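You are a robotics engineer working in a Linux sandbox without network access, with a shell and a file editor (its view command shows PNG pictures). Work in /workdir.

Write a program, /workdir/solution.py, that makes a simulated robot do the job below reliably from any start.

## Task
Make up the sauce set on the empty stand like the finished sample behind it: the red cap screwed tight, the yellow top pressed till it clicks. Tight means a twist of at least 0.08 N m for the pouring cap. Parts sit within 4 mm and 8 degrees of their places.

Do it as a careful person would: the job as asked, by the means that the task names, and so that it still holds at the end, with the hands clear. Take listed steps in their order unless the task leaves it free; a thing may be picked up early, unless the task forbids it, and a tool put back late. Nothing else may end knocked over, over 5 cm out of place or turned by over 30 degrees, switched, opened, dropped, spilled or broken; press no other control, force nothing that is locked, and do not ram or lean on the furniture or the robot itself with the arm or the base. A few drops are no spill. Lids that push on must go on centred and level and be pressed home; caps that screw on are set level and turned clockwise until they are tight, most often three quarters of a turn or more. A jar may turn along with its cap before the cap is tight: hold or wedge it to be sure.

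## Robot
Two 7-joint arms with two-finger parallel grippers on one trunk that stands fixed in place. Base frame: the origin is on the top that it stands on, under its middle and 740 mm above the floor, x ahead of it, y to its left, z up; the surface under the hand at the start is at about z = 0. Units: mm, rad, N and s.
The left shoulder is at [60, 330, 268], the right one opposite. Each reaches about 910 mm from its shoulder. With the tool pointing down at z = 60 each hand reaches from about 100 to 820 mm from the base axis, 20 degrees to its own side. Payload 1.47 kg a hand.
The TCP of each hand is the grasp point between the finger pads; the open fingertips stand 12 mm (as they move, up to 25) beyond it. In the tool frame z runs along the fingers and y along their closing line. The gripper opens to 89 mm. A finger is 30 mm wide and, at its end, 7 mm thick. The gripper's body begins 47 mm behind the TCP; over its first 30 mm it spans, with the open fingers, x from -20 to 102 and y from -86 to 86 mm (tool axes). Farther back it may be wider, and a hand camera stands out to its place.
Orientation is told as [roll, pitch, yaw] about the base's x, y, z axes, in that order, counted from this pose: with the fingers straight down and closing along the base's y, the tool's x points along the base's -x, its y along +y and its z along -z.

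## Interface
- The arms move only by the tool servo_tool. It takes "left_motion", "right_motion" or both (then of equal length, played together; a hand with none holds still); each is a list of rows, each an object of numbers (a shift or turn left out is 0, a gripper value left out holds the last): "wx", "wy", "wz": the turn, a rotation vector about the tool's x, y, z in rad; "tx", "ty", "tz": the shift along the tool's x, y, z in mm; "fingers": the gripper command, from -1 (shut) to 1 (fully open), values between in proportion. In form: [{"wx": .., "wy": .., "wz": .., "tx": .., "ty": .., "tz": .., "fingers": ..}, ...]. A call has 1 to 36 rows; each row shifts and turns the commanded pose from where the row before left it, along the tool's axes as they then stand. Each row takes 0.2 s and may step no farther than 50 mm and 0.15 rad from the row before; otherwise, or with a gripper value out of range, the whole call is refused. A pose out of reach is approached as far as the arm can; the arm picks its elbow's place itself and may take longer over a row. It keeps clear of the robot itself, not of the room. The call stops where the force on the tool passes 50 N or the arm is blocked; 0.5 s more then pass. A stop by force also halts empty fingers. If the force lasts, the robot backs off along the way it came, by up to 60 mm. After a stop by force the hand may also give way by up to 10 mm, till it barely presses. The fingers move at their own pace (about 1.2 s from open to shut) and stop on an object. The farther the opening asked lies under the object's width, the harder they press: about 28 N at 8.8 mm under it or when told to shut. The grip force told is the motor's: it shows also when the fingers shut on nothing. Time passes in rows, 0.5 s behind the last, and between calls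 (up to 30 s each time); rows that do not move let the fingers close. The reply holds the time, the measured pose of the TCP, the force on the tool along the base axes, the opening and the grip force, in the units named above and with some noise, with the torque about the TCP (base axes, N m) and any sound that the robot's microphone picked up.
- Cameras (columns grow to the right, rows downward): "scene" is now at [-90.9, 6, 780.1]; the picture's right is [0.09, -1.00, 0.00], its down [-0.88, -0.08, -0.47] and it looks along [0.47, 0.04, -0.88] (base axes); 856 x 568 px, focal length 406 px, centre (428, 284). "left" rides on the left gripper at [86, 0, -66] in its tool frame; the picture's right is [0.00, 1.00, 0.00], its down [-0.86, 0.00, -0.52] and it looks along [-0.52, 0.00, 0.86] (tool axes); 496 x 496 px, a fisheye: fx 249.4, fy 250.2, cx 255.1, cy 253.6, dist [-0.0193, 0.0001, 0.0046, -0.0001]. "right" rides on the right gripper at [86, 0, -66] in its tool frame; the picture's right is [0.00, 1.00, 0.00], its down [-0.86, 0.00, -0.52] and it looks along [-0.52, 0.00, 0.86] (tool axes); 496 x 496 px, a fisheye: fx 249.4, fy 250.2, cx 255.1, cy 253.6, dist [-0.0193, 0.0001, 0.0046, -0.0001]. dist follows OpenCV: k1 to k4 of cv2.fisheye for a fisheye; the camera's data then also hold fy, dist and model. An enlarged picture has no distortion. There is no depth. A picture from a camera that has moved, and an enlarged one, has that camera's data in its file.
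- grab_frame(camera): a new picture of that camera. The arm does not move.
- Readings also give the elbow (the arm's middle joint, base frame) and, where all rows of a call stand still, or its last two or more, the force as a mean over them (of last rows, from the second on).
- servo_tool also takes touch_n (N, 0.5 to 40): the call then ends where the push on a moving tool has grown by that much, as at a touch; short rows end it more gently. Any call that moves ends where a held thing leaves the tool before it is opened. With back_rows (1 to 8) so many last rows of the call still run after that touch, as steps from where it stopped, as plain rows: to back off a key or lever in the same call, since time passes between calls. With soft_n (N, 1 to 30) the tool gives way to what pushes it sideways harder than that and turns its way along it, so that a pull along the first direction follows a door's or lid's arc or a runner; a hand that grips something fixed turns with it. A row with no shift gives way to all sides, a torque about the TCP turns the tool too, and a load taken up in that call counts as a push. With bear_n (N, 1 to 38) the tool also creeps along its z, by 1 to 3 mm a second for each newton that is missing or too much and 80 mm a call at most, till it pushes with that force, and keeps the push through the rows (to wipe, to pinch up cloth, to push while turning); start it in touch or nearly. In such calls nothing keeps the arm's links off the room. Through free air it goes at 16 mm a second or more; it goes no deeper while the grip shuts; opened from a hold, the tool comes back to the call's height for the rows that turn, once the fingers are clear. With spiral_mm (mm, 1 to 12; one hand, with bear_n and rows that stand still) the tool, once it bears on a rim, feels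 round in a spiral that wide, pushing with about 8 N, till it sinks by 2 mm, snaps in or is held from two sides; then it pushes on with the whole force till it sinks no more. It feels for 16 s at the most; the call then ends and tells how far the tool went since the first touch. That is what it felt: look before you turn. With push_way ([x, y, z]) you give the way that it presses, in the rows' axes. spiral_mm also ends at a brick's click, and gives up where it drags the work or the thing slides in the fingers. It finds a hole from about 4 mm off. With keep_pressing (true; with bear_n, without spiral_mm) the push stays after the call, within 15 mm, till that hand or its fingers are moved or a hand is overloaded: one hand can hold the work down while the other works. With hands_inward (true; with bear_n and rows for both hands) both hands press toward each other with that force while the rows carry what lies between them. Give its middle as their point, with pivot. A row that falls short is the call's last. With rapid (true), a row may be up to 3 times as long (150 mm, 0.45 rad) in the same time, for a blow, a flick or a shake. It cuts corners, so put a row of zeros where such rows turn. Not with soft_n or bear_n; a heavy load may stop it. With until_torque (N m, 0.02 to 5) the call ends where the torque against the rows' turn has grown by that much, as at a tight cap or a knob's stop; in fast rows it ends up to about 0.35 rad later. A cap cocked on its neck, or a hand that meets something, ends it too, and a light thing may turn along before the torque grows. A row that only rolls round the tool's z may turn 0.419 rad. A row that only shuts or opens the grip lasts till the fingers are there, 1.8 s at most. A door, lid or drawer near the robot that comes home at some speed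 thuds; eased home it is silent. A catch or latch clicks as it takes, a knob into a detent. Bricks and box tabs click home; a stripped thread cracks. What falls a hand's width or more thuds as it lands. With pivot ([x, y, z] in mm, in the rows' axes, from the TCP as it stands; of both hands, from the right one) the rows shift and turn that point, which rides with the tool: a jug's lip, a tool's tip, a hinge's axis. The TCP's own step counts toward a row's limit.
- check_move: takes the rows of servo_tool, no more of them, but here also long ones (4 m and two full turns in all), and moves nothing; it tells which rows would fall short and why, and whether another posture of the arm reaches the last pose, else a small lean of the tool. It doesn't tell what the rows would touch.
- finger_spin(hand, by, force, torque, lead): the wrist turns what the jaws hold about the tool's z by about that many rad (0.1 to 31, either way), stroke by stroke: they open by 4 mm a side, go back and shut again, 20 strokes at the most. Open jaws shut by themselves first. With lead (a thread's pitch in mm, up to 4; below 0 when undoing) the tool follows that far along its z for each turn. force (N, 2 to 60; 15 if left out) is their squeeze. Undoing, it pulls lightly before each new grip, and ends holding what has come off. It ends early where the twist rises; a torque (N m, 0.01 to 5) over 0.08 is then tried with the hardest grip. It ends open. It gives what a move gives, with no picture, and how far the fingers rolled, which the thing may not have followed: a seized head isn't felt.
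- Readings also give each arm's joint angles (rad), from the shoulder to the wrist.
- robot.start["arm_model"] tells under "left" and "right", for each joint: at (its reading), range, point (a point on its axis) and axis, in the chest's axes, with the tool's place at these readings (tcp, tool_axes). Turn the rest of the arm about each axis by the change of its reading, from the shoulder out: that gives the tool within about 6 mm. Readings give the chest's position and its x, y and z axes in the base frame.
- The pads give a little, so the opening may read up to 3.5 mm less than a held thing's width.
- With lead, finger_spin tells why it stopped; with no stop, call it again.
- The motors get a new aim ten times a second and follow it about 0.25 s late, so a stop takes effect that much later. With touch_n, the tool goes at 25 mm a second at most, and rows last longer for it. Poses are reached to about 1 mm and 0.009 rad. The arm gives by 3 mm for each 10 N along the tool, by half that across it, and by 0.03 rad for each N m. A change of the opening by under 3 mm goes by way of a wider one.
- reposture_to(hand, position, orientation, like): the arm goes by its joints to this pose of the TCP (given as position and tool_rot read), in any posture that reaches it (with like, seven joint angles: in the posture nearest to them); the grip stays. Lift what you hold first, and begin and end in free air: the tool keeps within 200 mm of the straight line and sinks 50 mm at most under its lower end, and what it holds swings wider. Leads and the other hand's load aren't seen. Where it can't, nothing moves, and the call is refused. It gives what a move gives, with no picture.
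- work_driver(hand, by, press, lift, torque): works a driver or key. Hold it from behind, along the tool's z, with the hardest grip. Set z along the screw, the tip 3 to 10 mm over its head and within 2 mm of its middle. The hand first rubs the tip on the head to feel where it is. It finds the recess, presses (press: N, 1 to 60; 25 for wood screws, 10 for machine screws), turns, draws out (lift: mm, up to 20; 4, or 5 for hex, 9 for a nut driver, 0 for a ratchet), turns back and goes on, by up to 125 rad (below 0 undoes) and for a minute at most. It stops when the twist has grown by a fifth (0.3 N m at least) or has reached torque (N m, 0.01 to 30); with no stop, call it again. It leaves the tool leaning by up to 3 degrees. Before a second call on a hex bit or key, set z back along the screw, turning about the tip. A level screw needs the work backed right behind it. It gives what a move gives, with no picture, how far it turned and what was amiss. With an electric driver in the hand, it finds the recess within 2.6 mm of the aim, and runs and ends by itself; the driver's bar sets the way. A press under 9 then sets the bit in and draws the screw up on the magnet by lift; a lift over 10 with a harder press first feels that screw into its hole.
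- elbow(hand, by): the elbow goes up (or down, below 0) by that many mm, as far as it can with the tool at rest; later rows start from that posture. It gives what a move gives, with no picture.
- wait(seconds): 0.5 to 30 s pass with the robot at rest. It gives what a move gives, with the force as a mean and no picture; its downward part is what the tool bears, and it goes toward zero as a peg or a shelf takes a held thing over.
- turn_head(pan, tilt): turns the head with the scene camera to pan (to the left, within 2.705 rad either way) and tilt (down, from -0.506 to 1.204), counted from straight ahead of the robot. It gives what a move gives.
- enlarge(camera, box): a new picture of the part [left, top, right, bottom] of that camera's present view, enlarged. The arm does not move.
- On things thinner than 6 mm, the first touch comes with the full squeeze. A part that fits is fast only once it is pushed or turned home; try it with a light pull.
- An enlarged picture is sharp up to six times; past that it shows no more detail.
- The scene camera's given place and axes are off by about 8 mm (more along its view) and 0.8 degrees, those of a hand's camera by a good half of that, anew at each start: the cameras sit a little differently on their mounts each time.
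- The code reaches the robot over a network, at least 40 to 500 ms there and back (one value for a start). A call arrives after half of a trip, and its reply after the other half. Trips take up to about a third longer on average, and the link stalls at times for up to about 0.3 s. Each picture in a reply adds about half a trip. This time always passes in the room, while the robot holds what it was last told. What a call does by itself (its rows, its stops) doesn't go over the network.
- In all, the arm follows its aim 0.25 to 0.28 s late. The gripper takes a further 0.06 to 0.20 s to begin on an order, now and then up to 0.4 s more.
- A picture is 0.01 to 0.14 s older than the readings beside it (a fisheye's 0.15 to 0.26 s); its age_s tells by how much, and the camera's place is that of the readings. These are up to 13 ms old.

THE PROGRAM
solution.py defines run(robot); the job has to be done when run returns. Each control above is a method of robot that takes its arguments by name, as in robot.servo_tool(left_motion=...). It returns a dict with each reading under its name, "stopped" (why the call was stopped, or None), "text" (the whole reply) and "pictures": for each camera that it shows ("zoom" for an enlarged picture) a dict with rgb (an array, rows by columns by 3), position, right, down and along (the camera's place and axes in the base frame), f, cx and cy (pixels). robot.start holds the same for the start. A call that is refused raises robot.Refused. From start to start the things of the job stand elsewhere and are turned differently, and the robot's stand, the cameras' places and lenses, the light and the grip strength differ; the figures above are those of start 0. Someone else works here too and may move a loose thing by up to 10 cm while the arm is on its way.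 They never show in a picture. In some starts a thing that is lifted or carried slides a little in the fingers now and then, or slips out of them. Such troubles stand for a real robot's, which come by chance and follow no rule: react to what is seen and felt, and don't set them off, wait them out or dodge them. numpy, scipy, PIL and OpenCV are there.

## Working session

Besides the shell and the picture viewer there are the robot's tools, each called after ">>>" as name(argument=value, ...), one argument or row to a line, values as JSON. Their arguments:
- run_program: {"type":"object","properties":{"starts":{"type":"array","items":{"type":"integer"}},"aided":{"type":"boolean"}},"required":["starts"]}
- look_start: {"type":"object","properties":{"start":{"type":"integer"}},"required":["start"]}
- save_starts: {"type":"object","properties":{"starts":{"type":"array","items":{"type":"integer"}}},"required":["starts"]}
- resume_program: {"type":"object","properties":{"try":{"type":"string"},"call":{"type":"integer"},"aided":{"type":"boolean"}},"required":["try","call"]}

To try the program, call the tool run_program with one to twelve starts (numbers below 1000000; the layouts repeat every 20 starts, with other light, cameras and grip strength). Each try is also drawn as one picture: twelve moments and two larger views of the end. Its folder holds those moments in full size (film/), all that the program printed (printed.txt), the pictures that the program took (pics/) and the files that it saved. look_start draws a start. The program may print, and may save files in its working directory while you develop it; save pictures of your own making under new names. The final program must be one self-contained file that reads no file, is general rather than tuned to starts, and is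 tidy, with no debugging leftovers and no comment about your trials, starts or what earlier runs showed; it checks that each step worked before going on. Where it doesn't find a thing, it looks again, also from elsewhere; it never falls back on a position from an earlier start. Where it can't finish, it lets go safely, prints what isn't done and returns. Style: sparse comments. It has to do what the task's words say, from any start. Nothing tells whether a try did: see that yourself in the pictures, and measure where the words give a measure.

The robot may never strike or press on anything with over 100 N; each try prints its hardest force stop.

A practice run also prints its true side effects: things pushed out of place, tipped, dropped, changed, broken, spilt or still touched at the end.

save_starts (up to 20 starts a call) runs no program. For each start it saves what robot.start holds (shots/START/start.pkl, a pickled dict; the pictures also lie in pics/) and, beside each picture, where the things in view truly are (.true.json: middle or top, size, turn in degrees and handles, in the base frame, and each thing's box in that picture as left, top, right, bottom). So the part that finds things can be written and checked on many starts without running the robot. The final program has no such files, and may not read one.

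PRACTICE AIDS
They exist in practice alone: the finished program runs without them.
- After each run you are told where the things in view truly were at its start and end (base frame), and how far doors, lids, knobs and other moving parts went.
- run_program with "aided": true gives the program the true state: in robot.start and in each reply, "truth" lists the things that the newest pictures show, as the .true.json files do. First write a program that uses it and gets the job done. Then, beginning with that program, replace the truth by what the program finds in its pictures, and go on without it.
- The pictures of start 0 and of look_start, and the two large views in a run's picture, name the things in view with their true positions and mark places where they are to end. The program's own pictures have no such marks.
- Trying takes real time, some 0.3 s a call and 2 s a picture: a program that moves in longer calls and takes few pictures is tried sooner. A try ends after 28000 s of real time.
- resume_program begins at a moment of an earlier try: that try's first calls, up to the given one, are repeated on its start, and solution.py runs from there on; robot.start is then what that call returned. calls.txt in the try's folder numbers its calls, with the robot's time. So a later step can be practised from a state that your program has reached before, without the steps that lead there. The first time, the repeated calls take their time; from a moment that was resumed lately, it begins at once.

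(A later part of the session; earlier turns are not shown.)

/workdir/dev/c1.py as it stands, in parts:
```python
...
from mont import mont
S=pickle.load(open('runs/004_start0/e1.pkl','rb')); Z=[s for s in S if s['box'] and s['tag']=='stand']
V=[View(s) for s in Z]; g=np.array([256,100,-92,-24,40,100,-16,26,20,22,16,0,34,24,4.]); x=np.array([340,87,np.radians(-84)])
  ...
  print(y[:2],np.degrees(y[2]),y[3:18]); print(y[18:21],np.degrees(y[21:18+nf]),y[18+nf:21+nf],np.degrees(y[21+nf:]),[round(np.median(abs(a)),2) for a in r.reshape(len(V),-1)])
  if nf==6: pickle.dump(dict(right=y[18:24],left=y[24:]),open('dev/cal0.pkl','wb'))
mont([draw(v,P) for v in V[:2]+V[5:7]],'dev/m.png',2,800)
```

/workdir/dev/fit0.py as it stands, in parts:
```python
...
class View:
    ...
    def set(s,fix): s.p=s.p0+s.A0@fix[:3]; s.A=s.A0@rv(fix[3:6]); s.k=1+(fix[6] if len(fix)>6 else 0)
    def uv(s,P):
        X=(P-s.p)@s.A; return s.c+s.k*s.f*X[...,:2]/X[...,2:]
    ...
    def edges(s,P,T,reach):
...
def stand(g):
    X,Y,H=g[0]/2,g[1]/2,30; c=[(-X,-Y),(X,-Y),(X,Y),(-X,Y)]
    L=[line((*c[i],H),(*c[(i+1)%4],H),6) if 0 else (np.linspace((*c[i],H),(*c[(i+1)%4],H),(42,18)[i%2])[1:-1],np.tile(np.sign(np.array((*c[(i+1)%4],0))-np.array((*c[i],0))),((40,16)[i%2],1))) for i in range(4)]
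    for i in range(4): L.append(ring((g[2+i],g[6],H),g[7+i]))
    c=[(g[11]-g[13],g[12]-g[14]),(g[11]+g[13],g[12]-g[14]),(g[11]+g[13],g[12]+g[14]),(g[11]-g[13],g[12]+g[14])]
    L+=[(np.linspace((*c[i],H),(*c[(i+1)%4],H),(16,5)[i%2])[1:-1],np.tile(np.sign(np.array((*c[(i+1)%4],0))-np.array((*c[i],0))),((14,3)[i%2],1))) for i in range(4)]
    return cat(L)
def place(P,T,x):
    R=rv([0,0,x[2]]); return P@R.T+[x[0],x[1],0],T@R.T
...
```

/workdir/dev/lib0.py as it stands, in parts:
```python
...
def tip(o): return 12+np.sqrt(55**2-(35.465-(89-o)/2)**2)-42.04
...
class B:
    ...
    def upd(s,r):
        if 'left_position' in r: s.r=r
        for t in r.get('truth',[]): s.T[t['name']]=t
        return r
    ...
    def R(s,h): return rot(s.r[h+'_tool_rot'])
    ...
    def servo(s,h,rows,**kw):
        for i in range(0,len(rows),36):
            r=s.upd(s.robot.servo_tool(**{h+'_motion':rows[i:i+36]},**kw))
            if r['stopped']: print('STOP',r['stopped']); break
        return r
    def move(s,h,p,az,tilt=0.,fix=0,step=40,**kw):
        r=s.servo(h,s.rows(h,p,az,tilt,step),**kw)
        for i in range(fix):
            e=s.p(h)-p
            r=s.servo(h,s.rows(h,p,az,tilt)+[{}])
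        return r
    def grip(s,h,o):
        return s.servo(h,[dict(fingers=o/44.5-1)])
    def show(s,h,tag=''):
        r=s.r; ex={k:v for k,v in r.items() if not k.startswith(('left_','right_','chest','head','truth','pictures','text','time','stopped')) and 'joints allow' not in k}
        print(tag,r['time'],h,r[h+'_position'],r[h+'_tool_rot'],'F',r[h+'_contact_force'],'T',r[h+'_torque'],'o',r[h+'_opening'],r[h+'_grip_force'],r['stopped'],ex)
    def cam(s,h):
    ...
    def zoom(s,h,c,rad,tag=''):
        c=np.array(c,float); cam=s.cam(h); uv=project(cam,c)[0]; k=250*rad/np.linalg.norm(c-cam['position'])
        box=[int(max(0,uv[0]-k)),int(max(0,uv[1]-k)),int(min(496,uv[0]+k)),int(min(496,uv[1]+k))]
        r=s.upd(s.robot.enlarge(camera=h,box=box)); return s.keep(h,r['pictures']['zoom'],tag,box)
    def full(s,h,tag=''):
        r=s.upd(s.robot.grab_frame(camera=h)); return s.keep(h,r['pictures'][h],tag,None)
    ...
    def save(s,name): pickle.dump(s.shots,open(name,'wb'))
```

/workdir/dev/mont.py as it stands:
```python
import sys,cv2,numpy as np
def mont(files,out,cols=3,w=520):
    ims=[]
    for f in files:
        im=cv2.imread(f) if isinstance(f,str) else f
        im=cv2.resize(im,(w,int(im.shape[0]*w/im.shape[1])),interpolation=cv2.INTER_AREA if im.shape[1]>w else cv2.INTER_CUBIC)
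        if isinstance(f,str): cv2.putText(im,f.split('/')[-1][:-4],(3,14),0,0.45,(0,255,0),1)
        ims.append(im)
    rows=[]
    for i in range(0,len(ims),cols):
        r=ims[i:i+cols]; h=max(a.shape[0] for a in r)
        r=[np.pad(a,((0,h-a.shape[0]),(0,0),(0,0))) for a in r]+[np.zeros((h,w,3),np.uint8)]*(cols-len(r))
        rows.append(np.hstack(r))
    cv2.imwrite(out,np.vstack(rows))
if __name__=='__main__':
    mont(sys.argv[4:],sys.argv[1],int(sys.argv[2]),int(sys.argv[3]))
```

View /workdir/dev/m.png

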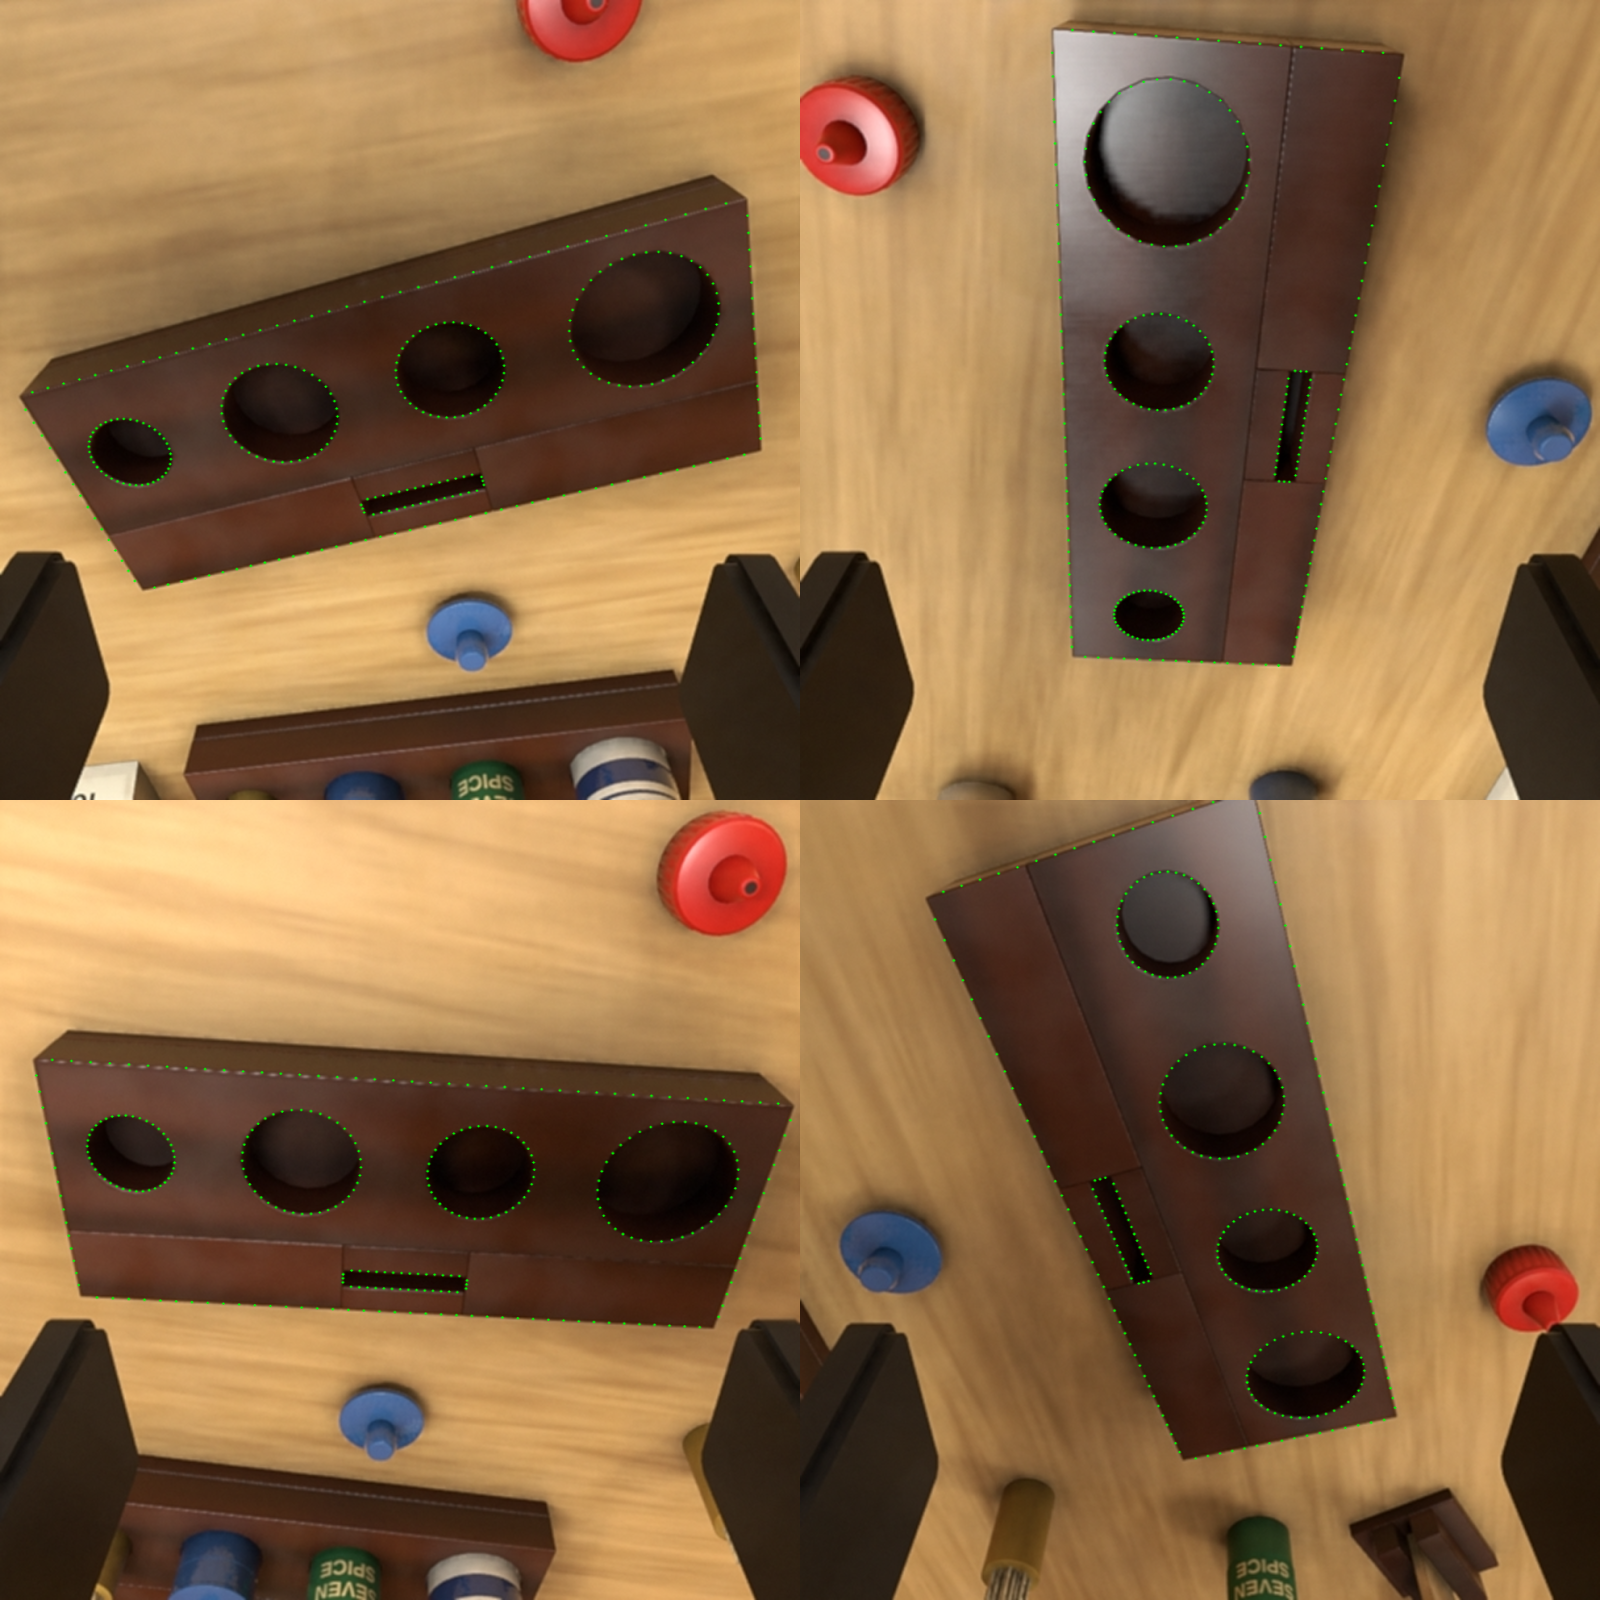

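```bash
cd /workdir; cat > dev/c2.py <<'EOF'
import sys; sys.path.insert(0,'dev')
from fit0 import *
from mont import mont
S=pickle.load(open('runs/004_start0/e1.pkl','rb')); Z=[s for s in S if s['box'] and s['tag']=='stand']
V=[View(s) for s in Z]; g=np.array([256,100,-92,-24,40,100,-16,25,19,21,15,0,34,24,4.]); x=np.array([340,87,np.radians(-84)])
def solve(obs,fun,x0):
    def res(x): return np.concatenate([w*((v.uv(P)-q)*n).sum(1) for (v,P),(q,n,w) in zip(fun(x),obs)])
    r=least_squares(res,x0,loss='cauchy',f_scale=0.5,x_scale='jac'); return r.x,res(r.x),np.sqrt(np.diag(np.linalg.inv(r.jac.T@r.jac)))
obs=[]
for v in V:
    P,T=place(*stand(g),x); fx=np.zeros(6)
    def fun(fx): v.set(fx); return [(v,P)]
    for reach in (14,10,7,4,3,2,2):
        o=v.edges(P,T,reach)
        if reach>8: f3,r,_=solve([o],lambda a:fun(np.r_[a,0,0,0]),fx[:3]); fx[:3]=f3
        else: fx,r,sd=solve([o],fun,fx)
        v.set(fx)
    obs.append(v.edges(P,T,2)); print(fx[:3],np.degrees(fx[3:]),np.median(abs(r)).round(2),sd[:3],v.f,v.c,v.pic['box'])
for nf in (6,7):
  y=np.r_[x,np.zeros(2*nf)]
  def fun(y):
    P,T=place(*stand(g),y[:3])
    for v in V: v.set(y[3:3+nf] if v.pic['hand']=='right' else y[3+nf:])
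    return [(v,P) for v in V]
  for it in range(3):
    y,r,sd=solve(obs,fun,y); fun(y); P,T=place(*stand(g),y[:3]); obs=[v.edges(P,T,2) for v in V]
  print(y[:2],np.degrees(y[2])); print(y[3:6],np.degrees(y[6:3+nf]),y[3+nf:6+nf],np.degrees(y[6+nf:]),np.array([np.median(abs(a)) for a in r.reshape(len(V),-1)]))
  print('sd',sd[:2],np.degrees(sd[2]),sd[3:6],np.degrees(sd[6:3+nf]))
  if nf==6: pickle.dump(dict(right=y[3:9],left=y[9:]),open('dev/cal0.pkl','wb'))
  for v,o in zip(V,obs):
    x2,r2,_=solve([o],lambda x:[(v,place(*stand(g),x[:3])[0]+[0,0,x[3]])],np.r_[y[:3],0]); print('  ',x2[:2]-y[:2],np.degrees(x2[2]-y[2]).round(2),x2[3].round(2),np.median(abs(r2)).round(2))
EOF
python3 dev/c2.py
```

```text
[ 0.77  0.39 -2.14] [0.07 0.08 0.02] 0.15 [0.69 0.74 0.21] 471.0 [248.1 249.3] [143, 141, 367, 365]
[ 0.41  0.73 -1.62] [ 0.14  0.16 -0.01] 0.15 [1.43 0.67 0.29] 470.7 [250.7 249.3] [142, 141, 366, 365]
[ 2.21 -1.17 -1.4 ] [-0.28 -0.09 -0.06] 0.13 [0.94 0.84 0.23] 471.7 [250.7 248.1] [142, 142, 366, 365]
[ 2.3   0.71 -2.02] [ 0.16 -0.08 -0.13] 0.18 [1.45 0.67 0.32] 470.7 [250.7 249.3] [142, 141, 366, 365]
[-1.55  0.51 -1.82] [0.07 0.58 0.09] 0.24 [2.43 1.08 0.22] 488.2 [248.1 249.3] [146, 144, 364, 362]
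[-1.96  2.8  -3.32] [-0.56  0.19  0.13] 0.13 [0.68 0.75 0.2 ] 471.2 [250.7 246.8] [142, 142, 366, 366]
[-1.54  4.24 -3.21] [-0.39  0.08  0.12] 0.14 [1.13 0.76 0.26] 470.7 [250.7 249.3] [142, 141, 366, 365]
[-4.01  2.3  -2.75] [-0.75  0.43  0.29] 0.19 [0.84 1.04 0.26] 472.9 [249.3 249.3] [143, 141, 366, 365]
[-3.11  3.99 -3.75] [-0.25  0.25  0.28] 0.12 [1.36 0.9  0.28] 471.2 [245.4 246.7] [144, 142, 368, 366]
[340.23  86.89] -82.88391021080447
[-1.77  0.26 -1.64] [ 0.03  0.66 -1.  ] [-5.28  3.76 -3.11] [-0.43  0.76 -0.74] [0.38 0.24 0.24 0.37 0.29 0.22 0.25 0.31 0.47]
sd [0.02 0.04] 0.7027196650582463 [1.82 0.36 0.15] [0.07 0.36 0.62]
   [0.11 0.44] 0.07 -0.37 0.17
   [0.09 0.12] 0.01 0.22 0.15
   [-0.12  0.25] 0.01 0.03 0.19
   [0.06 0.37] 0.01 0.06 0.22
   [-0.02  0.1 ] -0.03 -0.14 0.24
   [ 0.15 -0.25] -0.08 -0.08 0.15
   [ 0.04 -0.25] -0.03 -0.13 0.17
   [-0.01 -0.32] -0.01 0.11 0.23
   [ 0.07 -0.6 ] 0.01 0.1 0.2
[340.23  86.94] -82.94556844038284
[-1.67 -0.04 -3.95] [-0.03  0.63 -0.94  0.48] [-5.1   4.22 -0.43] [-0.33  0.73 -0.68 -0.56] [0.4  0.24 0.22 0.31 0.26 0.25 0.24 0.3  0.49]
sd [0.02 0.04] 0.6803811002275394 [1.78 0.38 1.17] [0.07 0.35 0.6  0.25]
   [0.06 0.43] 0.08 -0.32 0.18
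   [0.06 0.27] 0.02 0.36 0.18
   [-0.12  0.22] 0.01 0.02 0.2
   [0.09 0.22] -0.01 0.1 0.23
   [-0.03  0.06] -0.02 -0.15 0.23
   [ 0.17 -0.29] -0.09 -0.08 0.16
   [ 0.04 -0.1 ] -0.02 -0.28 0.18
   [-0.   -0.34] -0.02 0.11 0.24
   [ 0.08 -0.55] 0.03 0.23 0.19
```

```bash
cd /workdir; cat > dev/e2.py <<'EOF'
def run(robot):
    b=B(robot); D=np.radians
    def view(h,p,az,tilt,c,rad,tag):
        b.move(h,p,D(az),tilt); b.servo(h,[{},{}]); b.zoom(h,c,rad,tag)
    b.move('left',[330,420,300],D(170))
    S=np.array([340,87,30.])
    for p,az,t in (([340,87,180],170,0),([340,87,110],170,0),([340,0,130],170,0),([340,170,130],170,0),([280,87,150],170,0),([400,87,200],170,0),([340,87,330],170,0),
                   ([340,20,150],90,0),([340,130,130],90,0),([280,87,150],90,0),([340,87,140],0,0),([340,0,140],0,0),([340,170,140],0,0),([340,150,140],-90,0),([340,20,140],-90,0),([400,87,160],-90,0),([340,87,140],170,-0.4),([340,87,140],170,0.4)):
        view('right',p,az,t,S,130,'stand')
    h='right'
    b.move(h,[340,-60,140],D(90))
    for d in ([0.3,0,0],[0.3,0,0],[0.3,0,0],[0.3,0,0],[-0.3,0,0],[-0.3,0,0],[-0.3,0,0],[0,0,0],[0,0,0],[0,1,0],[0,-1,0],[0,0,1],[0,0,-1],[0,0,10],[0,0,10],[0,0,-10],[0,0,-10]):
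        p=b.p(h); t=b.R(h).T@d; b.servo(h,[dict(tx=t[0],ty=t[1],tz=t[2]),{}]); print(d,b.p(h)-p,b.r['right_tool_rot'])
    for o in (89,40,0):
        b.move(h,[340,-100,45],D(90)); b.grip(h,o); b.show(h,'grip'); b.full(h,'fingers'); b.zoom(h,b.p(h),55,'fingers')
        b.move(h,[340,-100,0],D(90),step=4,touch_n=3); b.show(h,'touch'); b.upd(robot.wait(seconds=0.5)); b.show(h,'wait')
    b.move(h,[340,-100,145],D(90))
    b.save('e2.pkl')
EOF
cat dev/lib0.py dev/e2.py > solution.py
```

```text
(no output)
```

>>> run_program(
  starts=[0],
)

```text
start 0: the program ran to its end; ended at 130 s after 93 calls; force stops 0; side effects: none; picture: runs/005_start0/film.png
truly, at the start (base frame, mm): sauce stand middle [340.0, 87.0, 15.0], turned -84.0 degrees; sauce bottle middle [260.0, -216.0, 44.0], turned 34.0 degrees; spice tin middle [353.0, 323.0, 31.0], turned 80.0 degrees; mustard pot middle [434.0, -171.0, 23.0], turned -32.0 degrees; toothpick pot middle [469.0, 266.0, 33.0], turned -18.0 degrees; table number sign middle [261.0, 344.0, 66.0], turned -68.0 degrees; mustard pot lid middle [476.0, 98.0, 14.0], turned -76.0 degrees; pouring cap middle [213.0, 164.0, 17.0], turned -40.0 degrees; shaker top middle [178.0, -215.0, 7.0], turned 169.0 degrees; sample mustard pot lid middle [564.0, 30.0, 63.0], turned -90.0 degrees; sample toothpick pot middle [564.0, -30.0, 43.0], turned -90.0 degrees; sample pouring cap middle [564.0, 162.0, 101.0], turned -90.0 degrees; sample shaker top middle [564.0, 94.0, 69.0], turned 0.0 degrees; sample mustard pot middle [564.0, 30.0, 33.0], turned -90.0 degrees; sign holder middle [261.0, 344.0, 12.0], turned -68.0 degrees; sample card middle [580.0, -180.0, 35.0], turned -90.0 degrees
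truly, at the end (base frame, mm): sauce stand middle [340.0, 87.0, 15.0], turned -84.0 degrees; sauce bottle middle [260.0, -216.0, 44.0], turned 34.0 degrees; spice tin middle [353.0, 323.0, 31.0], turned 80.0 degrees; mustard pot middle [434.0, -171.0, 23.0], turned -32.0 degrees; toothpick pot middle [469.0, 266.0, 33.0], turned -18.0 degrees; table number sign middle [261.0, 344.0, 66.0], turned -68.0 degrees; mustard pot lid middle [476.0, 98.0, 14.0], turned -76.0 degrees; pouring cap middle [213.0, 164.0, 17.0], turned -40.0 degrees; shaker top middle [178.0, -215.0, 7.0], turned 169.0 degrees; sample toothpick pot middle [564.0, -30.0, 43.0], turned -90.0 degrees; sample mustard pot lid middle [564.0, 30.0, 63.0], turned -90.0 degrees; sample card middle [580.0, -180.0, 35.0], turned -90.0 degrees; sample mustard pot middle [564.0, 30.0, 33.0], turned -90.0 degrees; sample shaker top middle [564.0, 94.0, 69.0], turned 0.0 degrees; sign holder middle [261.0, 344.0, 12.0], turned -68.0 degrees; sample spice tin middle [564.0, 94.0, 41.0], turned 0.0 degrees
]
[0, 0, 0] [0. 0. 0.] [0.004, 0.0, -1.569]
[0, 1, 0] [ 0.2  1.3 -1.1] [0.004, 0.0, -1.567]
[0, -1, 0] [-0.8 -0.5  0.6] [0.003, 0.0, -1.569]
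[0, 0, 1] [0.  0.  1.1] [0.003, 0.0, -1.569]
[0, 0, -1] [ 0.1 -0.2 -1. ] [0.003, 0.0, -1.569]
[0, 0, 10] [ 0.5 -0.2  9.9] [0.003, 0.0, -1.569]
[0, 0, 10] [-0.7 -0.5  9. ] [0.003, 0.0, -1.569]
[0, 0, -10] [-0.5  0.3 -9. ] [0.003, 0.0, -1.568]
[0, 0, -10] [  0.9  -0.2 -10.2] [0.003, 0.0, -1.569]
grip 108.3 right [339.7, -99.1, 47.1] [0.0, -0.002, -1.574] F [-1.0, 0.4, 0.5] T [-0.04, -0.01, 0.01] o 89.1 0.1 None {}
STOP stopped in row 10 (right hand): the force on the tool changed by as much as was asked; the commanded pose now lies on the row's line, as far along as the tool got
touch 112.0 right [339.6, -100.5, 12.3] [0.0, -0.002, -1.574] F [-0.6, -0.1, 1.0] T [0.01, 0.02, 0.01] o 89.1 0.6 stopped in row 10 (right hand): the force on the tool changed by as much as was asked; the commanded pose now lies on the row's line, as far along as the tool got {}
wait 113.3 right [339.6, -100.5, 12.3] [0.0, -0.002, -1.574] F [0.2, 0.1, -0.1] T [-0.01, -0.05, 0.01] o 89.1 0.7 None {}
grip 116.3 right [340.4, -100.7, 45.7] [-0.003, 0.002, -1.567] F [0.2, -0.5, 0.0] T [-0.04, -0.05, 0.02] o 40.2 0.1 None {}
STOP stopped in row 7 (right hand): the force on the tool changed by as much as was asked; the commanded pose now lies on the row's line, as far along as the tool got
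touch 119.5 right [340.1, -100.4, 24.2] [-0.003, 0.0, -1.566] F [0.0, 0.4, 1.2] T [0.03, -0.01, -0.03] o 40.2 0.0 stopped in row 7 (right hand): the force on the tool changed by as much as was asked; the commanded pose now lies on the row's line, as far along as the tool got {}
wait 120.8 right [340.2, -100.4, 24.2] [-0.003, 0.0, -1.567] F [-0.6, 0.0, 0.8] T [-0.03, 0.01, -0.01] o 40.2 0.1 None {}
grip 123.5 right [339.4, -99.6, 44.8] [0.003, 0.0, -1.576] F [0.9, 0.3, 0.6] T [-0.02, -0.01, -0.01] o 0.1 22.6 None {}
STOP stopped in row 7 (right hand): the force on the tool changed by as much as was asked; the commanded pose now lies on the row's line, as far along as the tool got
touch 126.6 right [340.5, -99.8, 24.3] [0.002, 0.0, -1.569] F [-0.3, 0.2, 1.8] T [-0.02, 0.0, -0.02] o 0.1 22.5 stopped in row 7 (right hand): the force on the tool changed by as much as was asked; the commanded pose now lies on the row's line, as far along as the tool got {}
wait 128.0 right [340.4, -99.8, 24.3] [0.002, 0.0, -1.569] F [0.7, 0.5, 0.7] T [0.02, 0.02, 0.01] o 0.1 22.8 None {}
```

```bash
cd /workdir; cat runs/005_start0/printed.txt
```

```text
[0.3, 0, 0] [-0.5  0.2 -0.2] [0.004, 0.0, -1.569]
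[0.3, 0, 0] [ 1.  -0.9  0.8] [0.004, 0.0, -1.569]
[0.3, 0, 0] [-0.1  0.  -0.1] [0.004, 0.0, -1.569]
[0.3, 0, 0] [0. 0. 0.] [0.004, 0.0, -1.569]
[-0.3, 0, 0] [0. 0. 0.] [0.004, 0.0, -1.569]
[-0.3, 0, 0] [0. 0. 0.] [0.004, 0.0, -1.569]
[-0.3, 0, 0] [0. 0. 0.] [0.004, 0.0, -1.569]
[0, 0, 0] [0. 0. 0.] [0.004, 0.0, -1.569]
[0, 0, 0] [0. 0. 0.] [0.004, 0.0, -1.569]
[0, 1, 0] [ 0.2  1.3 -1.1] [0.004, 0.0, -1.567]
[0, -1, 0] [-0.8 -0.5  0.6] [0.003, 0.0, -1.569]
[0, 0, 1] [0.  0.  1.1] [0.003, 0.0, -1.569]
[0, 0, -1] [ 0.1 -0.2 -1. ] [0.003, 0.0, -1.569]
[0, 0, 10] [ 0.5 -0.2  9.9] [0.003, 0.0, -1.569]
[0, 0, 10] [-0.7 -0.5  9. ] [0.003, 0.0, -1.569]
[0, 0, -10] [-0.5  0.3 -9. ] [0.003, 0.0, -1.568]
[0, 0, -10] [  0.9  -0.2 -10.2] [0.003, 0.0, -1.569]
grip 108.3 right [339.7, -99.1, 47.1] [0.0, -0.002, -1.574] F [-1.0, 0.4, 0.5] T [-0.04, -0.01, 0.01] o 89.1 0.1 None {}
STOP stopped in row 10 (right hand): the force on the tool changed by as much as was asked; the commanded pose now lies on the row's line, as far along as the tool got
touch 112.0 right [339.6, -100.5, 12.3] [0.0, -0.002, -1.574] F [-0.6, -0.1, 1.0] T [0.01, 0.02, 0.01] o 89.1 0.6 stopped in row 10 (right hand): the force on the tool changed by as much as was asked; the commanded pose now lies on the row's line, as far along as the tool got {}
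wait 113.3 right [339.6, -100.5, 12.3] [0.0, -0.002, -1.574] F [0.2, 0.1, -0.1] T [-0.01, -0.05, 0.01] o 89.1 0.7 None {}
grip 116.3 right [340.4, -100.7, 45.7] [-0.003, 0.002, -1.567] F [0.2, -0.5, 0.0] T [-0.04, -0.05, 0.02] o 40.2 0.1 None {}
STOP stopped in row 7 (right hand): the force on the tool changed by as much as was asked; the commanded pose now lies on the row's line, as far along as the tool got
touch 119.5 right [340.1, -100.4, 24.2] [-0.003, 0.0, -1.566] F [0.0, 0.4, 1.2] T [0.03, -0.01, -0.03] o 40.2 0.0 stopped in row 7 (right hand): the force on the tool changed by as much as was asked; the commanded pose now lies on the row's line, as far along as the tool got {}
wait 120.8 right [340.2, -100.4, 24.2] [-0.003, 0.0, -1.567] F [-0.6, 0.0, 0.8] T [-0.03, 0.01, -0.01] o 40.2 0.1 None {}
grip 123.5 right [339.4, -99.6, 44.8] [0.003, 0.0, -1.576] F [0.9, 0.3, 0.6] T [-0.02, -0.01, -0.01] o 0.1 22.6 None {}
STOP stopped in row 7 (right hand): the force on the tool changed by as much as was asked; the commanded pose now lies on the row's line, as far along as the tool got
touch 126.6 right [340.5, -99.8, 24.3] [0.002, 0.0, -1.569] F [-0.3, 0.2, 1.8] T [-0.02, 0.0, -0.02] o 0.1 22.5 stopped in row 7 (right hand): the force on the tool changed by as much as was asked; the commanded pose now lies on the row's line, as far along as the tool got {}
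wait 128.0 right [340.4, -99.8, 24.3] [0.002, 0.0, -1.569] F [0.7, 0.5, 0.7] T [0.02, 0.02, 0.01] o 0.1 22.8 None {}
```

```bash
cd /workdir; cat > dev/c3.py <<'EOF'
import sys; sys.path.insert(0,'dev')
from fit0 import *
from mont import mont
S=pickle.load(open('runs/005_start0/e2.pkl','rb')); Z=[s for s in S if s['box'] and s['tag']=='stand']
V=[View(s) for s in Z]; g=np.array([256,100,-92,-24,40,100,-16,25,19,21,15,0,34,24,4.]); x=np.array([340,87,np.radians(-84)])
def solve(obs,fun,x0):
    def res(x): return np.concatenate([w*((v.uv(P)-q)*n).sum(1) for (v,P),(q,n,w) in zip(fun(x),obs)])
    r=least_squares(res,x0,loss='cauchy',f_scale=0.5,x_scale='jac'); return r.x,res(r.x),np.sqrt(np.diag(np.linalg.inv(r.jac.T@r.jac)))
for nf,ex in ((6,0),(7,0),(7,3),(9,3)):
  y=np.r_[x,np.zeros(nf+ex)]
  def model(y):
    P,T=place(*stand(g),y[:3])
    if ex: P=P+np.outer(y[-3]+(P[:,0]-340)*y[-2]+(P[:,1]-87)*y[-1],[0,0,1])
    return P,T
  def fun(y):
    P,T=model(y)
    for v in V:
        v.set(y[3:3+nf]); v.c=np.array([v.pic['cx'],v.pic['cy']])+(y[10:12] if nf>7 else 0)
    return [(v,P) for v in V]
  for reach in (8,5,3,2,2):
    fun(y); P,T=model(y); obs=[v.edges(P,T,reach) for v in V]
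    y,r,sd=solve(obs,fun,y)
  fun(y)
  print(y[:2],np.degrees(y[2]),y[3:6],np.degrees(y[6:9]),np.round(y[9:],4).tolist(),np.array([np.median(abs(a[o[2]>0])) for a,o in zip(r.reshape(len(V),-1),obs)]))
  print('sd',sd[:2],np.degrees(sd[2]),sd[3:6],np.degrees(sd[6:9]),np.round(sd[9:],4).tolist())
  if nf==6:
   for v,o in zip(V,obs):
    x2,r2,_=solve([o],lambda x:[(v,place(*stand(g),x[:3])[0]+[0,0,x[3]])],np.r_[y[:3],0]); print('  ',x2[:2]-y[:2],np.degrees(x2[2]-y[2]).round(2),x2[3].round(2),np.median(abs(r2[o[2]>0])).round(2),v.f)
mont([s['rgb'][:,:,::-1] for s in S if s['tag']=='fingers'],'dev/m.png',3,496)
EOF
python3 dev/c3.py
```

```text
[340.25  87.19] -83.71763136474573 [ 0.73  1.28 -1.91] [ 0.18  0.18 -0.26] [] [0.21 0.21 0.23 0.3  0.2  0.15 0.17 0.16 0.22 0.14 0.2  0.19 0.18 0.18 0.31 0.2  0.28 0.15]
sd [0.03 0.04] 0.035743440779749044 [0.11 0.09 0.06] [0.02 0.03 0.03] []
   [-0.01 -0.  ] 0.03 -0.22 0.16 308.1
   [ 0.29 -0.1 ] 0.03 -0.54 0.15 115.7
   [ 0.12 -0.02] -0.08 -0.44 0.17 115.7
   [-0.5  -0.49] 0.02 -0.13 0.17 115.7
   [0.09 0.24] 0.03 0.05 0.24 326.5
   [0.01 0.06] -0.03 -0.15 0.14 164.3
   [0.05 0.06] 0.0 -0.13 0.18 568.0
   [-0.14  0.23] -0.05 -0.31 0.14 115.7
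   [ 0.15 -0.21] -0.01 0.14 0.16 261.1
   [0.03 0.02] 0.01 -0.07 0.14 165.8
   [-0.01 -0.03] 0.03 0.06 0.2 231.9
   [-0.07  0.3 ] 0.05 -0.45 0.16 115.7
   [-0.07  0.13] -0.05 -0.04 0.17 158.8
   [-0.02 -0.35] -0.03 -0.22 0.12 115.7
   [0.04 0.38] -0.03 0.14 0.18 302.3
   [-0.13 -0.16] 0.02 -0.06 0.17 174.3
   [ 0.37 -0.06] -0.07 -0.57 0.2 115.7
   [-0.02 -0.09] 0.02 0.02 0.14 265.6
[340.25  87.19] -83.71739168388592 [ 0.73  1.28 -1.9 ] [ 0.18  0.18 -0.26] [-0.0] [0.21 0.21 0.23 0.3  0.2  0.15 0.17 0.16 0.22 0.14 0.2  0.18 0.18 0.18 0.31 0.2  0.28 0.15]
sd [0.03 0.04] 0.035757687418873974 [0.11 0.09 0.16] [0.02 0.03 0.03] [0.0008]
[340.26  87.22] -83.72425724493466 [ 0.74  1.31 -1.94] [ 0.18  0.18 -0.26] [-0.0001, 0.0711, -0.0007, -0.0008] [0.2  0.22 0.22 0.29 0.22 0.14 0.16 0.17 0.22 0.15 0.2  0.18 0.18 0.18 0.3  0.2  0.27 0.15]
sd [0.03 0.04] 0.03599493328871839 [0.11 0.13 0.22] [0.02 0.03 0.03] [0.0008, 0.1946, 0.0015, 0.0006]
[340.25  87.21] -83.65776672993627 [ 0.26  0.84 -2.27] [ 0.13  0.22 -0.29] [0.0002, -0.3185, -0.4606, 0.4092, 0.0004, -0.0007] [0.27 0.2  0.17 0.21 0.24 0.15 0.19 0.13 0.19 0.15 0.19 0.16 0.13 0.14 0.28 0.23 0.21 0.16]
sd [0.03 0.04] 0.04110273055210457 [0.19 0.15 0.22] [0.02 0.03 0.03] [0.0008, 0.0974, 0.0794, 0.1979, 0.0014, 0.0006]
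```

View /workdir/dev/m.png

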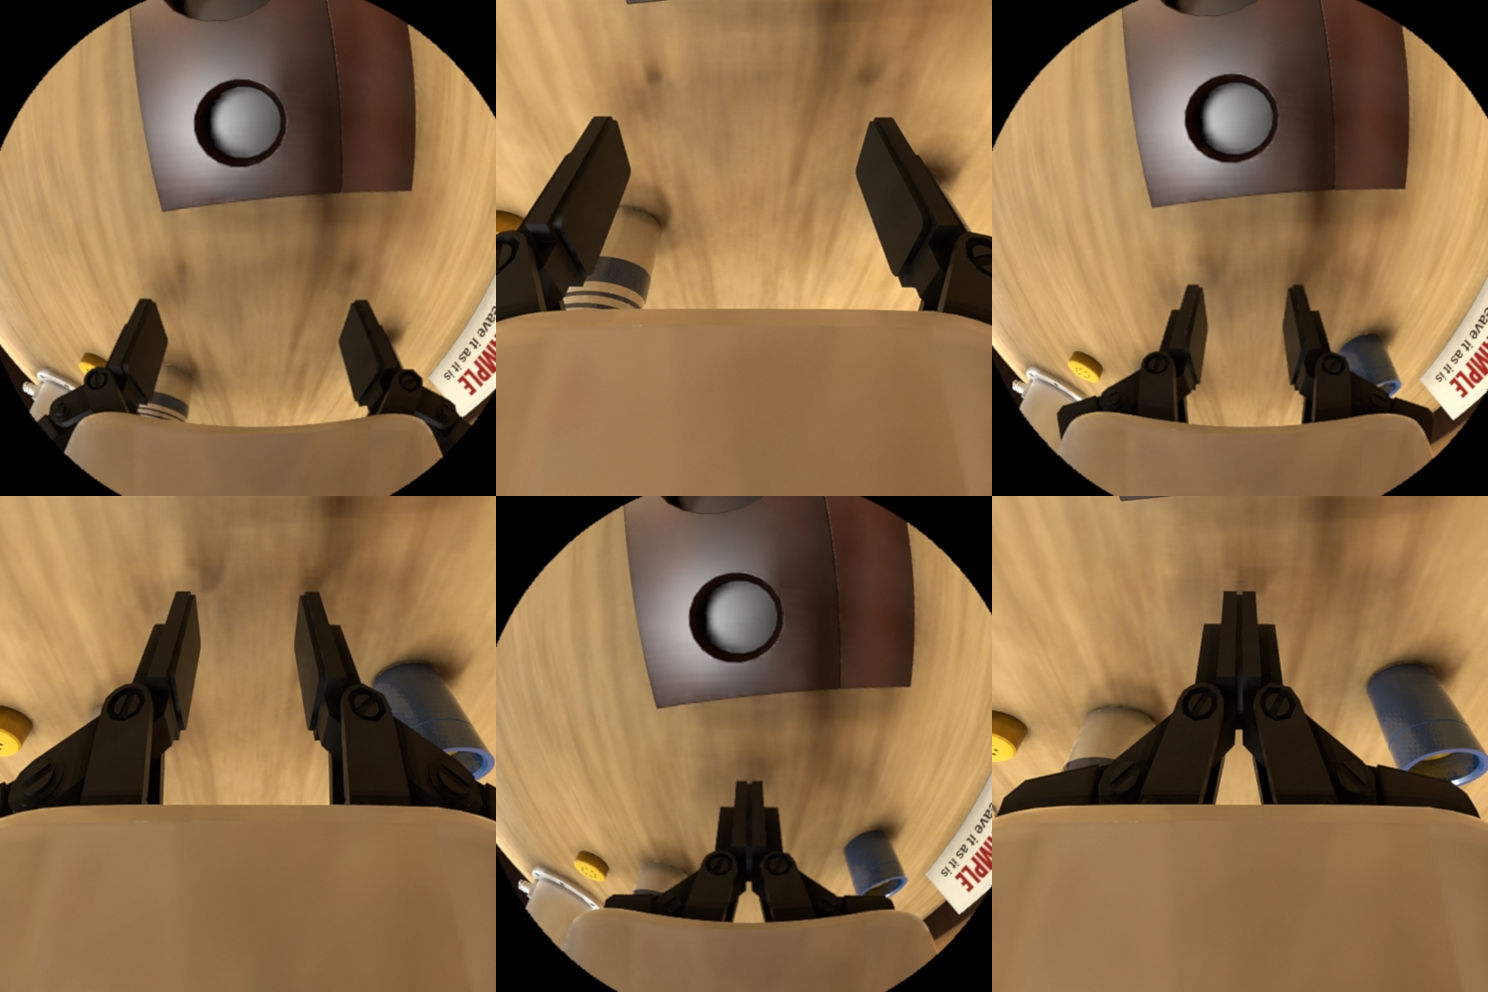

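```bash
cd /workdir; cat > dev/e3.py <<'EOF'
D=np.radians
SX=np.array([340.25,87.19]); SY=D(-83.72)
def loc(u,v): return SX+u*np.array([np.cos(SY),np.sin(SY)])+v*np.array([-np.sin(SY),np.cos(SY)])
def settle(b,h,p,az):
    b.move(h,p,az)
    for i in range(4):
        if np.linalg.norm((b.p(h)-p)[:2])<0.45: break
        b.move(h,p,az)
    print('settled',i,b.p(h)-p)
def pick(b,h,n,az,tz,w):
    c=np.array(b.T[n]['centre'][:2]); z=tz+tip(w)
    b.move(h,[*b.p(h)[:2],220],b.az(h,b.p(h),b.R(h))); b.move(h,[*c,220],az); b.grip(h,min(89,w+22)); b.move(h,[*c,z+60],az); b.zoom(h,b.T[n]['centre'],45,'hover '+n)
    settle(b,h,[*c,z],az); b.grip(h,max(0,w-12)); b.show(h,'grip '+n); b.move(h,[*c,z+40],az); b.show(h,'lifted'); b.zoom(h,b.p(h)+[0,0,-25],45,'held '+n); b.move(h,[*c,220],az); return z
def put(b,h,n,c,az,z,drop,w,rel=True):
    b.move(h,[*c,220],az); settle(b,h,[*c,z+drop+3],az); b.zoom(h,b.p(h)+[0,0,-30],55,'over '+n); b.full(h,'over '+n)
    b.move(h,[*c,z-3],az,step=4,touch_n=4); b.show(h,'down %s to %.1f'%(n,z))
    if rel: b.grip(h,w+12); b.move(h,[*c,z+70],az); b.zoom(h,[*c,z-25],45,'placed '+n); print(b.T[n])
def run(robot):
    b=B(robot)
    b.move('left',[330,420,300],D(170))
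    h='right'
    z=pick(b,h,'mustard pot',D(96),26,40); put(b,h,'mustard pot',loc(40,-16),D(96.3),z+10,20,40)
    z=pick(b,h,'sauce bottle',D(10),32,48); put(b,h,'sauce bottle',loc(-92,-16),D(96.3),z+10,20,48)
    b.move(h,[330,-380,260],D(0))
    h='left'
    z=pick(b,h,'toothpick pot',D(-90),26,28); put(b,h,'toothpick pot',loc(100,-16),D(-83.7),z+10,20,28)
    z=pick(b,h,'mustard pot lid',D(-180),13,13); put(b,h,'mustard pot lid',loc(40,-16),D(-83.7),z+49,7,13)
    z=pick(b,h,'spice tin',D(-90),28,36); put(b,h,'spice tin',loc(-24,-16),D(-83.7),z+10,20,36)
    z=pick(b,h,'pouring cap',D(0),3,34); put(b,h,'pouring cap',loc(-92,-16),D(110),z+84,13,34,False)
    b.zoom(h,b.p(h)+[0,0,-25],45,'set cap'); print(b.T['pouring cap'])
    b.save('e3.pkl')
EOF
sed -i "s/if r\['stopped'\]: print('STOP',r\['stopped'\]); break/if r['stopped']: break/; s/r\[h+'_grip_force'\],r\['stopped'\],ex)/r[h+'_grip_force'],(r['stopped'] or '')[:110],ex)/" dev/lib0.py; cat dev/lib0.py dev/e3.py > solution.py
```

```text
(no output)
```

>>> run_program(
  starts=[0],
  aided=true,
)

```text
start 0: the program ran to its end; ended at 195 s after 138 calls; force stops 0; side effects: set pourer is still touched; picture: runs/006_start0/film.png
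truly, at the start (base frame, mm): sauce stand middle [340.0, 87.0, 15.0], turned -84.0 degrees; sauce bottle middle [260.0, -216.0, 44.0], turned 34.0 degrees; spice tin middle [353.0, 323.0, 31.0], turned 80.0 degrees; mustard pot middle [434.0, -171.0, 23.0], turned -32.0 degrees; toothpick pot middle [469.0, 266.0, 33.0], turned -18.0 degrees; table number sign middle [261.0, 344.0, 66.0], turned -68.0 degrees; mustard pot lid middle [476.0, 98.0, 14.0], turned -76.0 degrees; pouring cap middle [213.0, 164.0, 17.0], turned -40.0 degrees; shaker top middle [178.0, -215.0, 7.0], turned 169.0 degrees; sample mustard pot lid middle [564.0, 30.0, 63.0], turned -90.0 degrees; sample toothpick pot middle [564.0, -30.0, 43.0], turned -90.0 degrees; sample pouring cap middle [564.0, 162.0, 101.0], turned -90.0 degrees; sample shaker top middle [564.0, 94.0, 69.0], turned 0.0 degrees; sample mustard pot middle [564.0, 30.0, 33.0], turned -90.0 degrees; sign holder middle [261.0, 344.0, 12.0], turned -68.0 degrees; sample card middle [580.0, -180.0, 35.0], turned -90.0 degrees
truly, at the end (base frame, mm): sauce stand middle [340.0, 88.0, 15.0], turned -84.0 degrees; sauce bottle middle [315.0, 178.0, 54.0], turned 120.0 degrees; spice tin middle [334.0, 389.0, 31.0], turned 79.0 degrees; mustard pot middle [329.0, 46.0, 33.0], turned -32.0 degrees; toothpick pot middle [335.0, -13.0, 43.0], turned -8.0 degrees; table number sign middle [261.0, 344.0, 66.0], turned -68.0 degrees; mustard pot lid middle [330.0, 46.0, 63.0], turned 20.0 degrees; pouring cap middle [315.0, 175.0, 114.0], turned 66.0 degrees; shaker top middle [178.0, -215.0, 7.0], turned 169.0 degrees; sign holder middle [261.0, 344.0, 12.0], turned -68.0 degrees; sample pouring cap middle [564.0, 162.0,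 101.0], turned -90.0 degrees; sample sauce bottle middle [564.0, 162.0, 54.0], turned -90.0 degrees; sample shaker top middle [564.0, 94.0, 69.0], turned 0.0 degrees; sample spice tin middle [564.0, 94.0, 41.0], turned 0.0 degrees; sample mustard pot lid middle [564.0, 30.0, 63.0], turned -90.0 degrees; sample mustard pot middle [564.0, 30.0, 33.0], turned -90.0 degrees
  {}
lifted 91.7 left [467.3, 264.6, 91.2] [-0.005, -0.007, 1.571] F [0.0, -0.4, -0.1] T [-0.02, -0.01, 0.03] o 28.1 27.7  {}
settled 1 [ 0.22 -0.04 -0.24]
down toothpick pot to 60.7 102.4 left [335.4, -14.3, 61.0] [0.007, -0.003, 1.679] F [0.0, -0.3, 0.3] T [0.0, 0.02, -0.01] o 27.5 28.3 stopped in row 7 (left hand): the force on the tool changed by as much as was asked; the commanded pose now li {}
{'name': 'toothpick pot', 'centre': [335.0, -14.0, 43.0], 'size': [28.0, 28.0, 65.0], 'yaw': -8.0, 'tilt': 0, 'foot_top_z': [10.0, 75.0]}
settled 3 [-0.3 -0.2  0.2]
grip mustard pot lid 119.3 left [475.9, 97.7, 37.7] [-0.006, 0.0, -0.007] F [0.2, -0.7, -0.4] T [0.04, 0.0, -0.02] o 14.3 27.8  {}
lifted 120.6 left [475.7, 97.1, 77.4] [0.002, -0.002, 0.002] F [-0.1, -0.3, -0.7] T [0.02, 0.0, 0.03] o 14.3 27.5  {}
settled 3 [ 0.38 -0.98 -0.  ]
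down mustard pot lid to 86.9 134.7 left [330.2, 45.6, 86.8] [0.004, 0.003, 1.683] F [-1.1, -0.4, 0.8] T [-0.01, -0.02, 0.01] o 14.3 27.7 stopped in row 4 (left hand): the force on the tool changed by as much as was asked; the commanded pose now li {}
{'name': 'mustard pot lid', 'centre': [330.0, 46.0, 63.0], 'size': [41.0, 41.0, 27.0], 'yaw': 20.0, 'tilt': 0, 'foot_top_z': [49.0, 76.0]}
settled 2 [-0.3   0.2   0.28]
grip spice tin 149.7 left [352.8, 323.2, 52.5] [-0.002, 0.0, 1.576] F [0.5, -0.4, -0.6] T [-0.02, 0.03, -0.01] o 24.0 0.0  {}
lifted 150.7 left [351.7, 322.7, 92.2] [-0.005, 0.0, 1.565] F [0.4, -0.4, -1.1] T [0.02, 0.01, -0.03] o 24.0 0.0  {}
settled 1 [-0.02 -0.2   0.58]
down spice tin to 62.2 162.2 left [320.5, 109.8, 59.1] [0.005, 0.0, 1.683] F [0.4, -0.5, 0.3] T [-0.02, 0.01, -0.01] o 24.0 0.1  {}
{'name': 'spice tin', 'centre': [334.0, 389.0, 31.0], 'size': [36.0, 36.0, 61.0], 'yaw': 79.0, 'tilt': 0, 'foot_top_z': [0.0, 61.0]}
settled 3 [ 1.3  -2.1   2.92]
grip pouring cap 180.6 left [214.3, 162.2, 29.8] [0.007, 0.019, 3.135] F [0.2, -6.9, 25.2] T [0.62, -2.34, -0.53] o 33.5 27.9  {}
lifted 181.7 left [207.5, 173.4, 54.5] [-0.005, -0.094, -3.119] F [0.6, 0.4, 0.1] T [-0.03, 0.02, 0.03] o 33.5 27.0  {}
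settled 3 [ 0.32 -0.09  0.32]
down pouring cap to 111.4 194.3 left [314.3, 176.4, 126.4] [0.0, -0.003, -1.222] F [0.5, -0.8, -0.9] T [0.0, 0.0, 0.01] o 33.1 27.5 stopped in row 2 (left hand): the force on the tool changed by as much as was asked; the commanded pose now li {}
{'name': 'pouring cap', 'centre': [315.0, 175.0, 114.0], 'size': [34.0, 34.0, 34.0], 'yaw': 66.0, 'tilt': 1, 'foot_top_z': [97.0, 131.0]}
```

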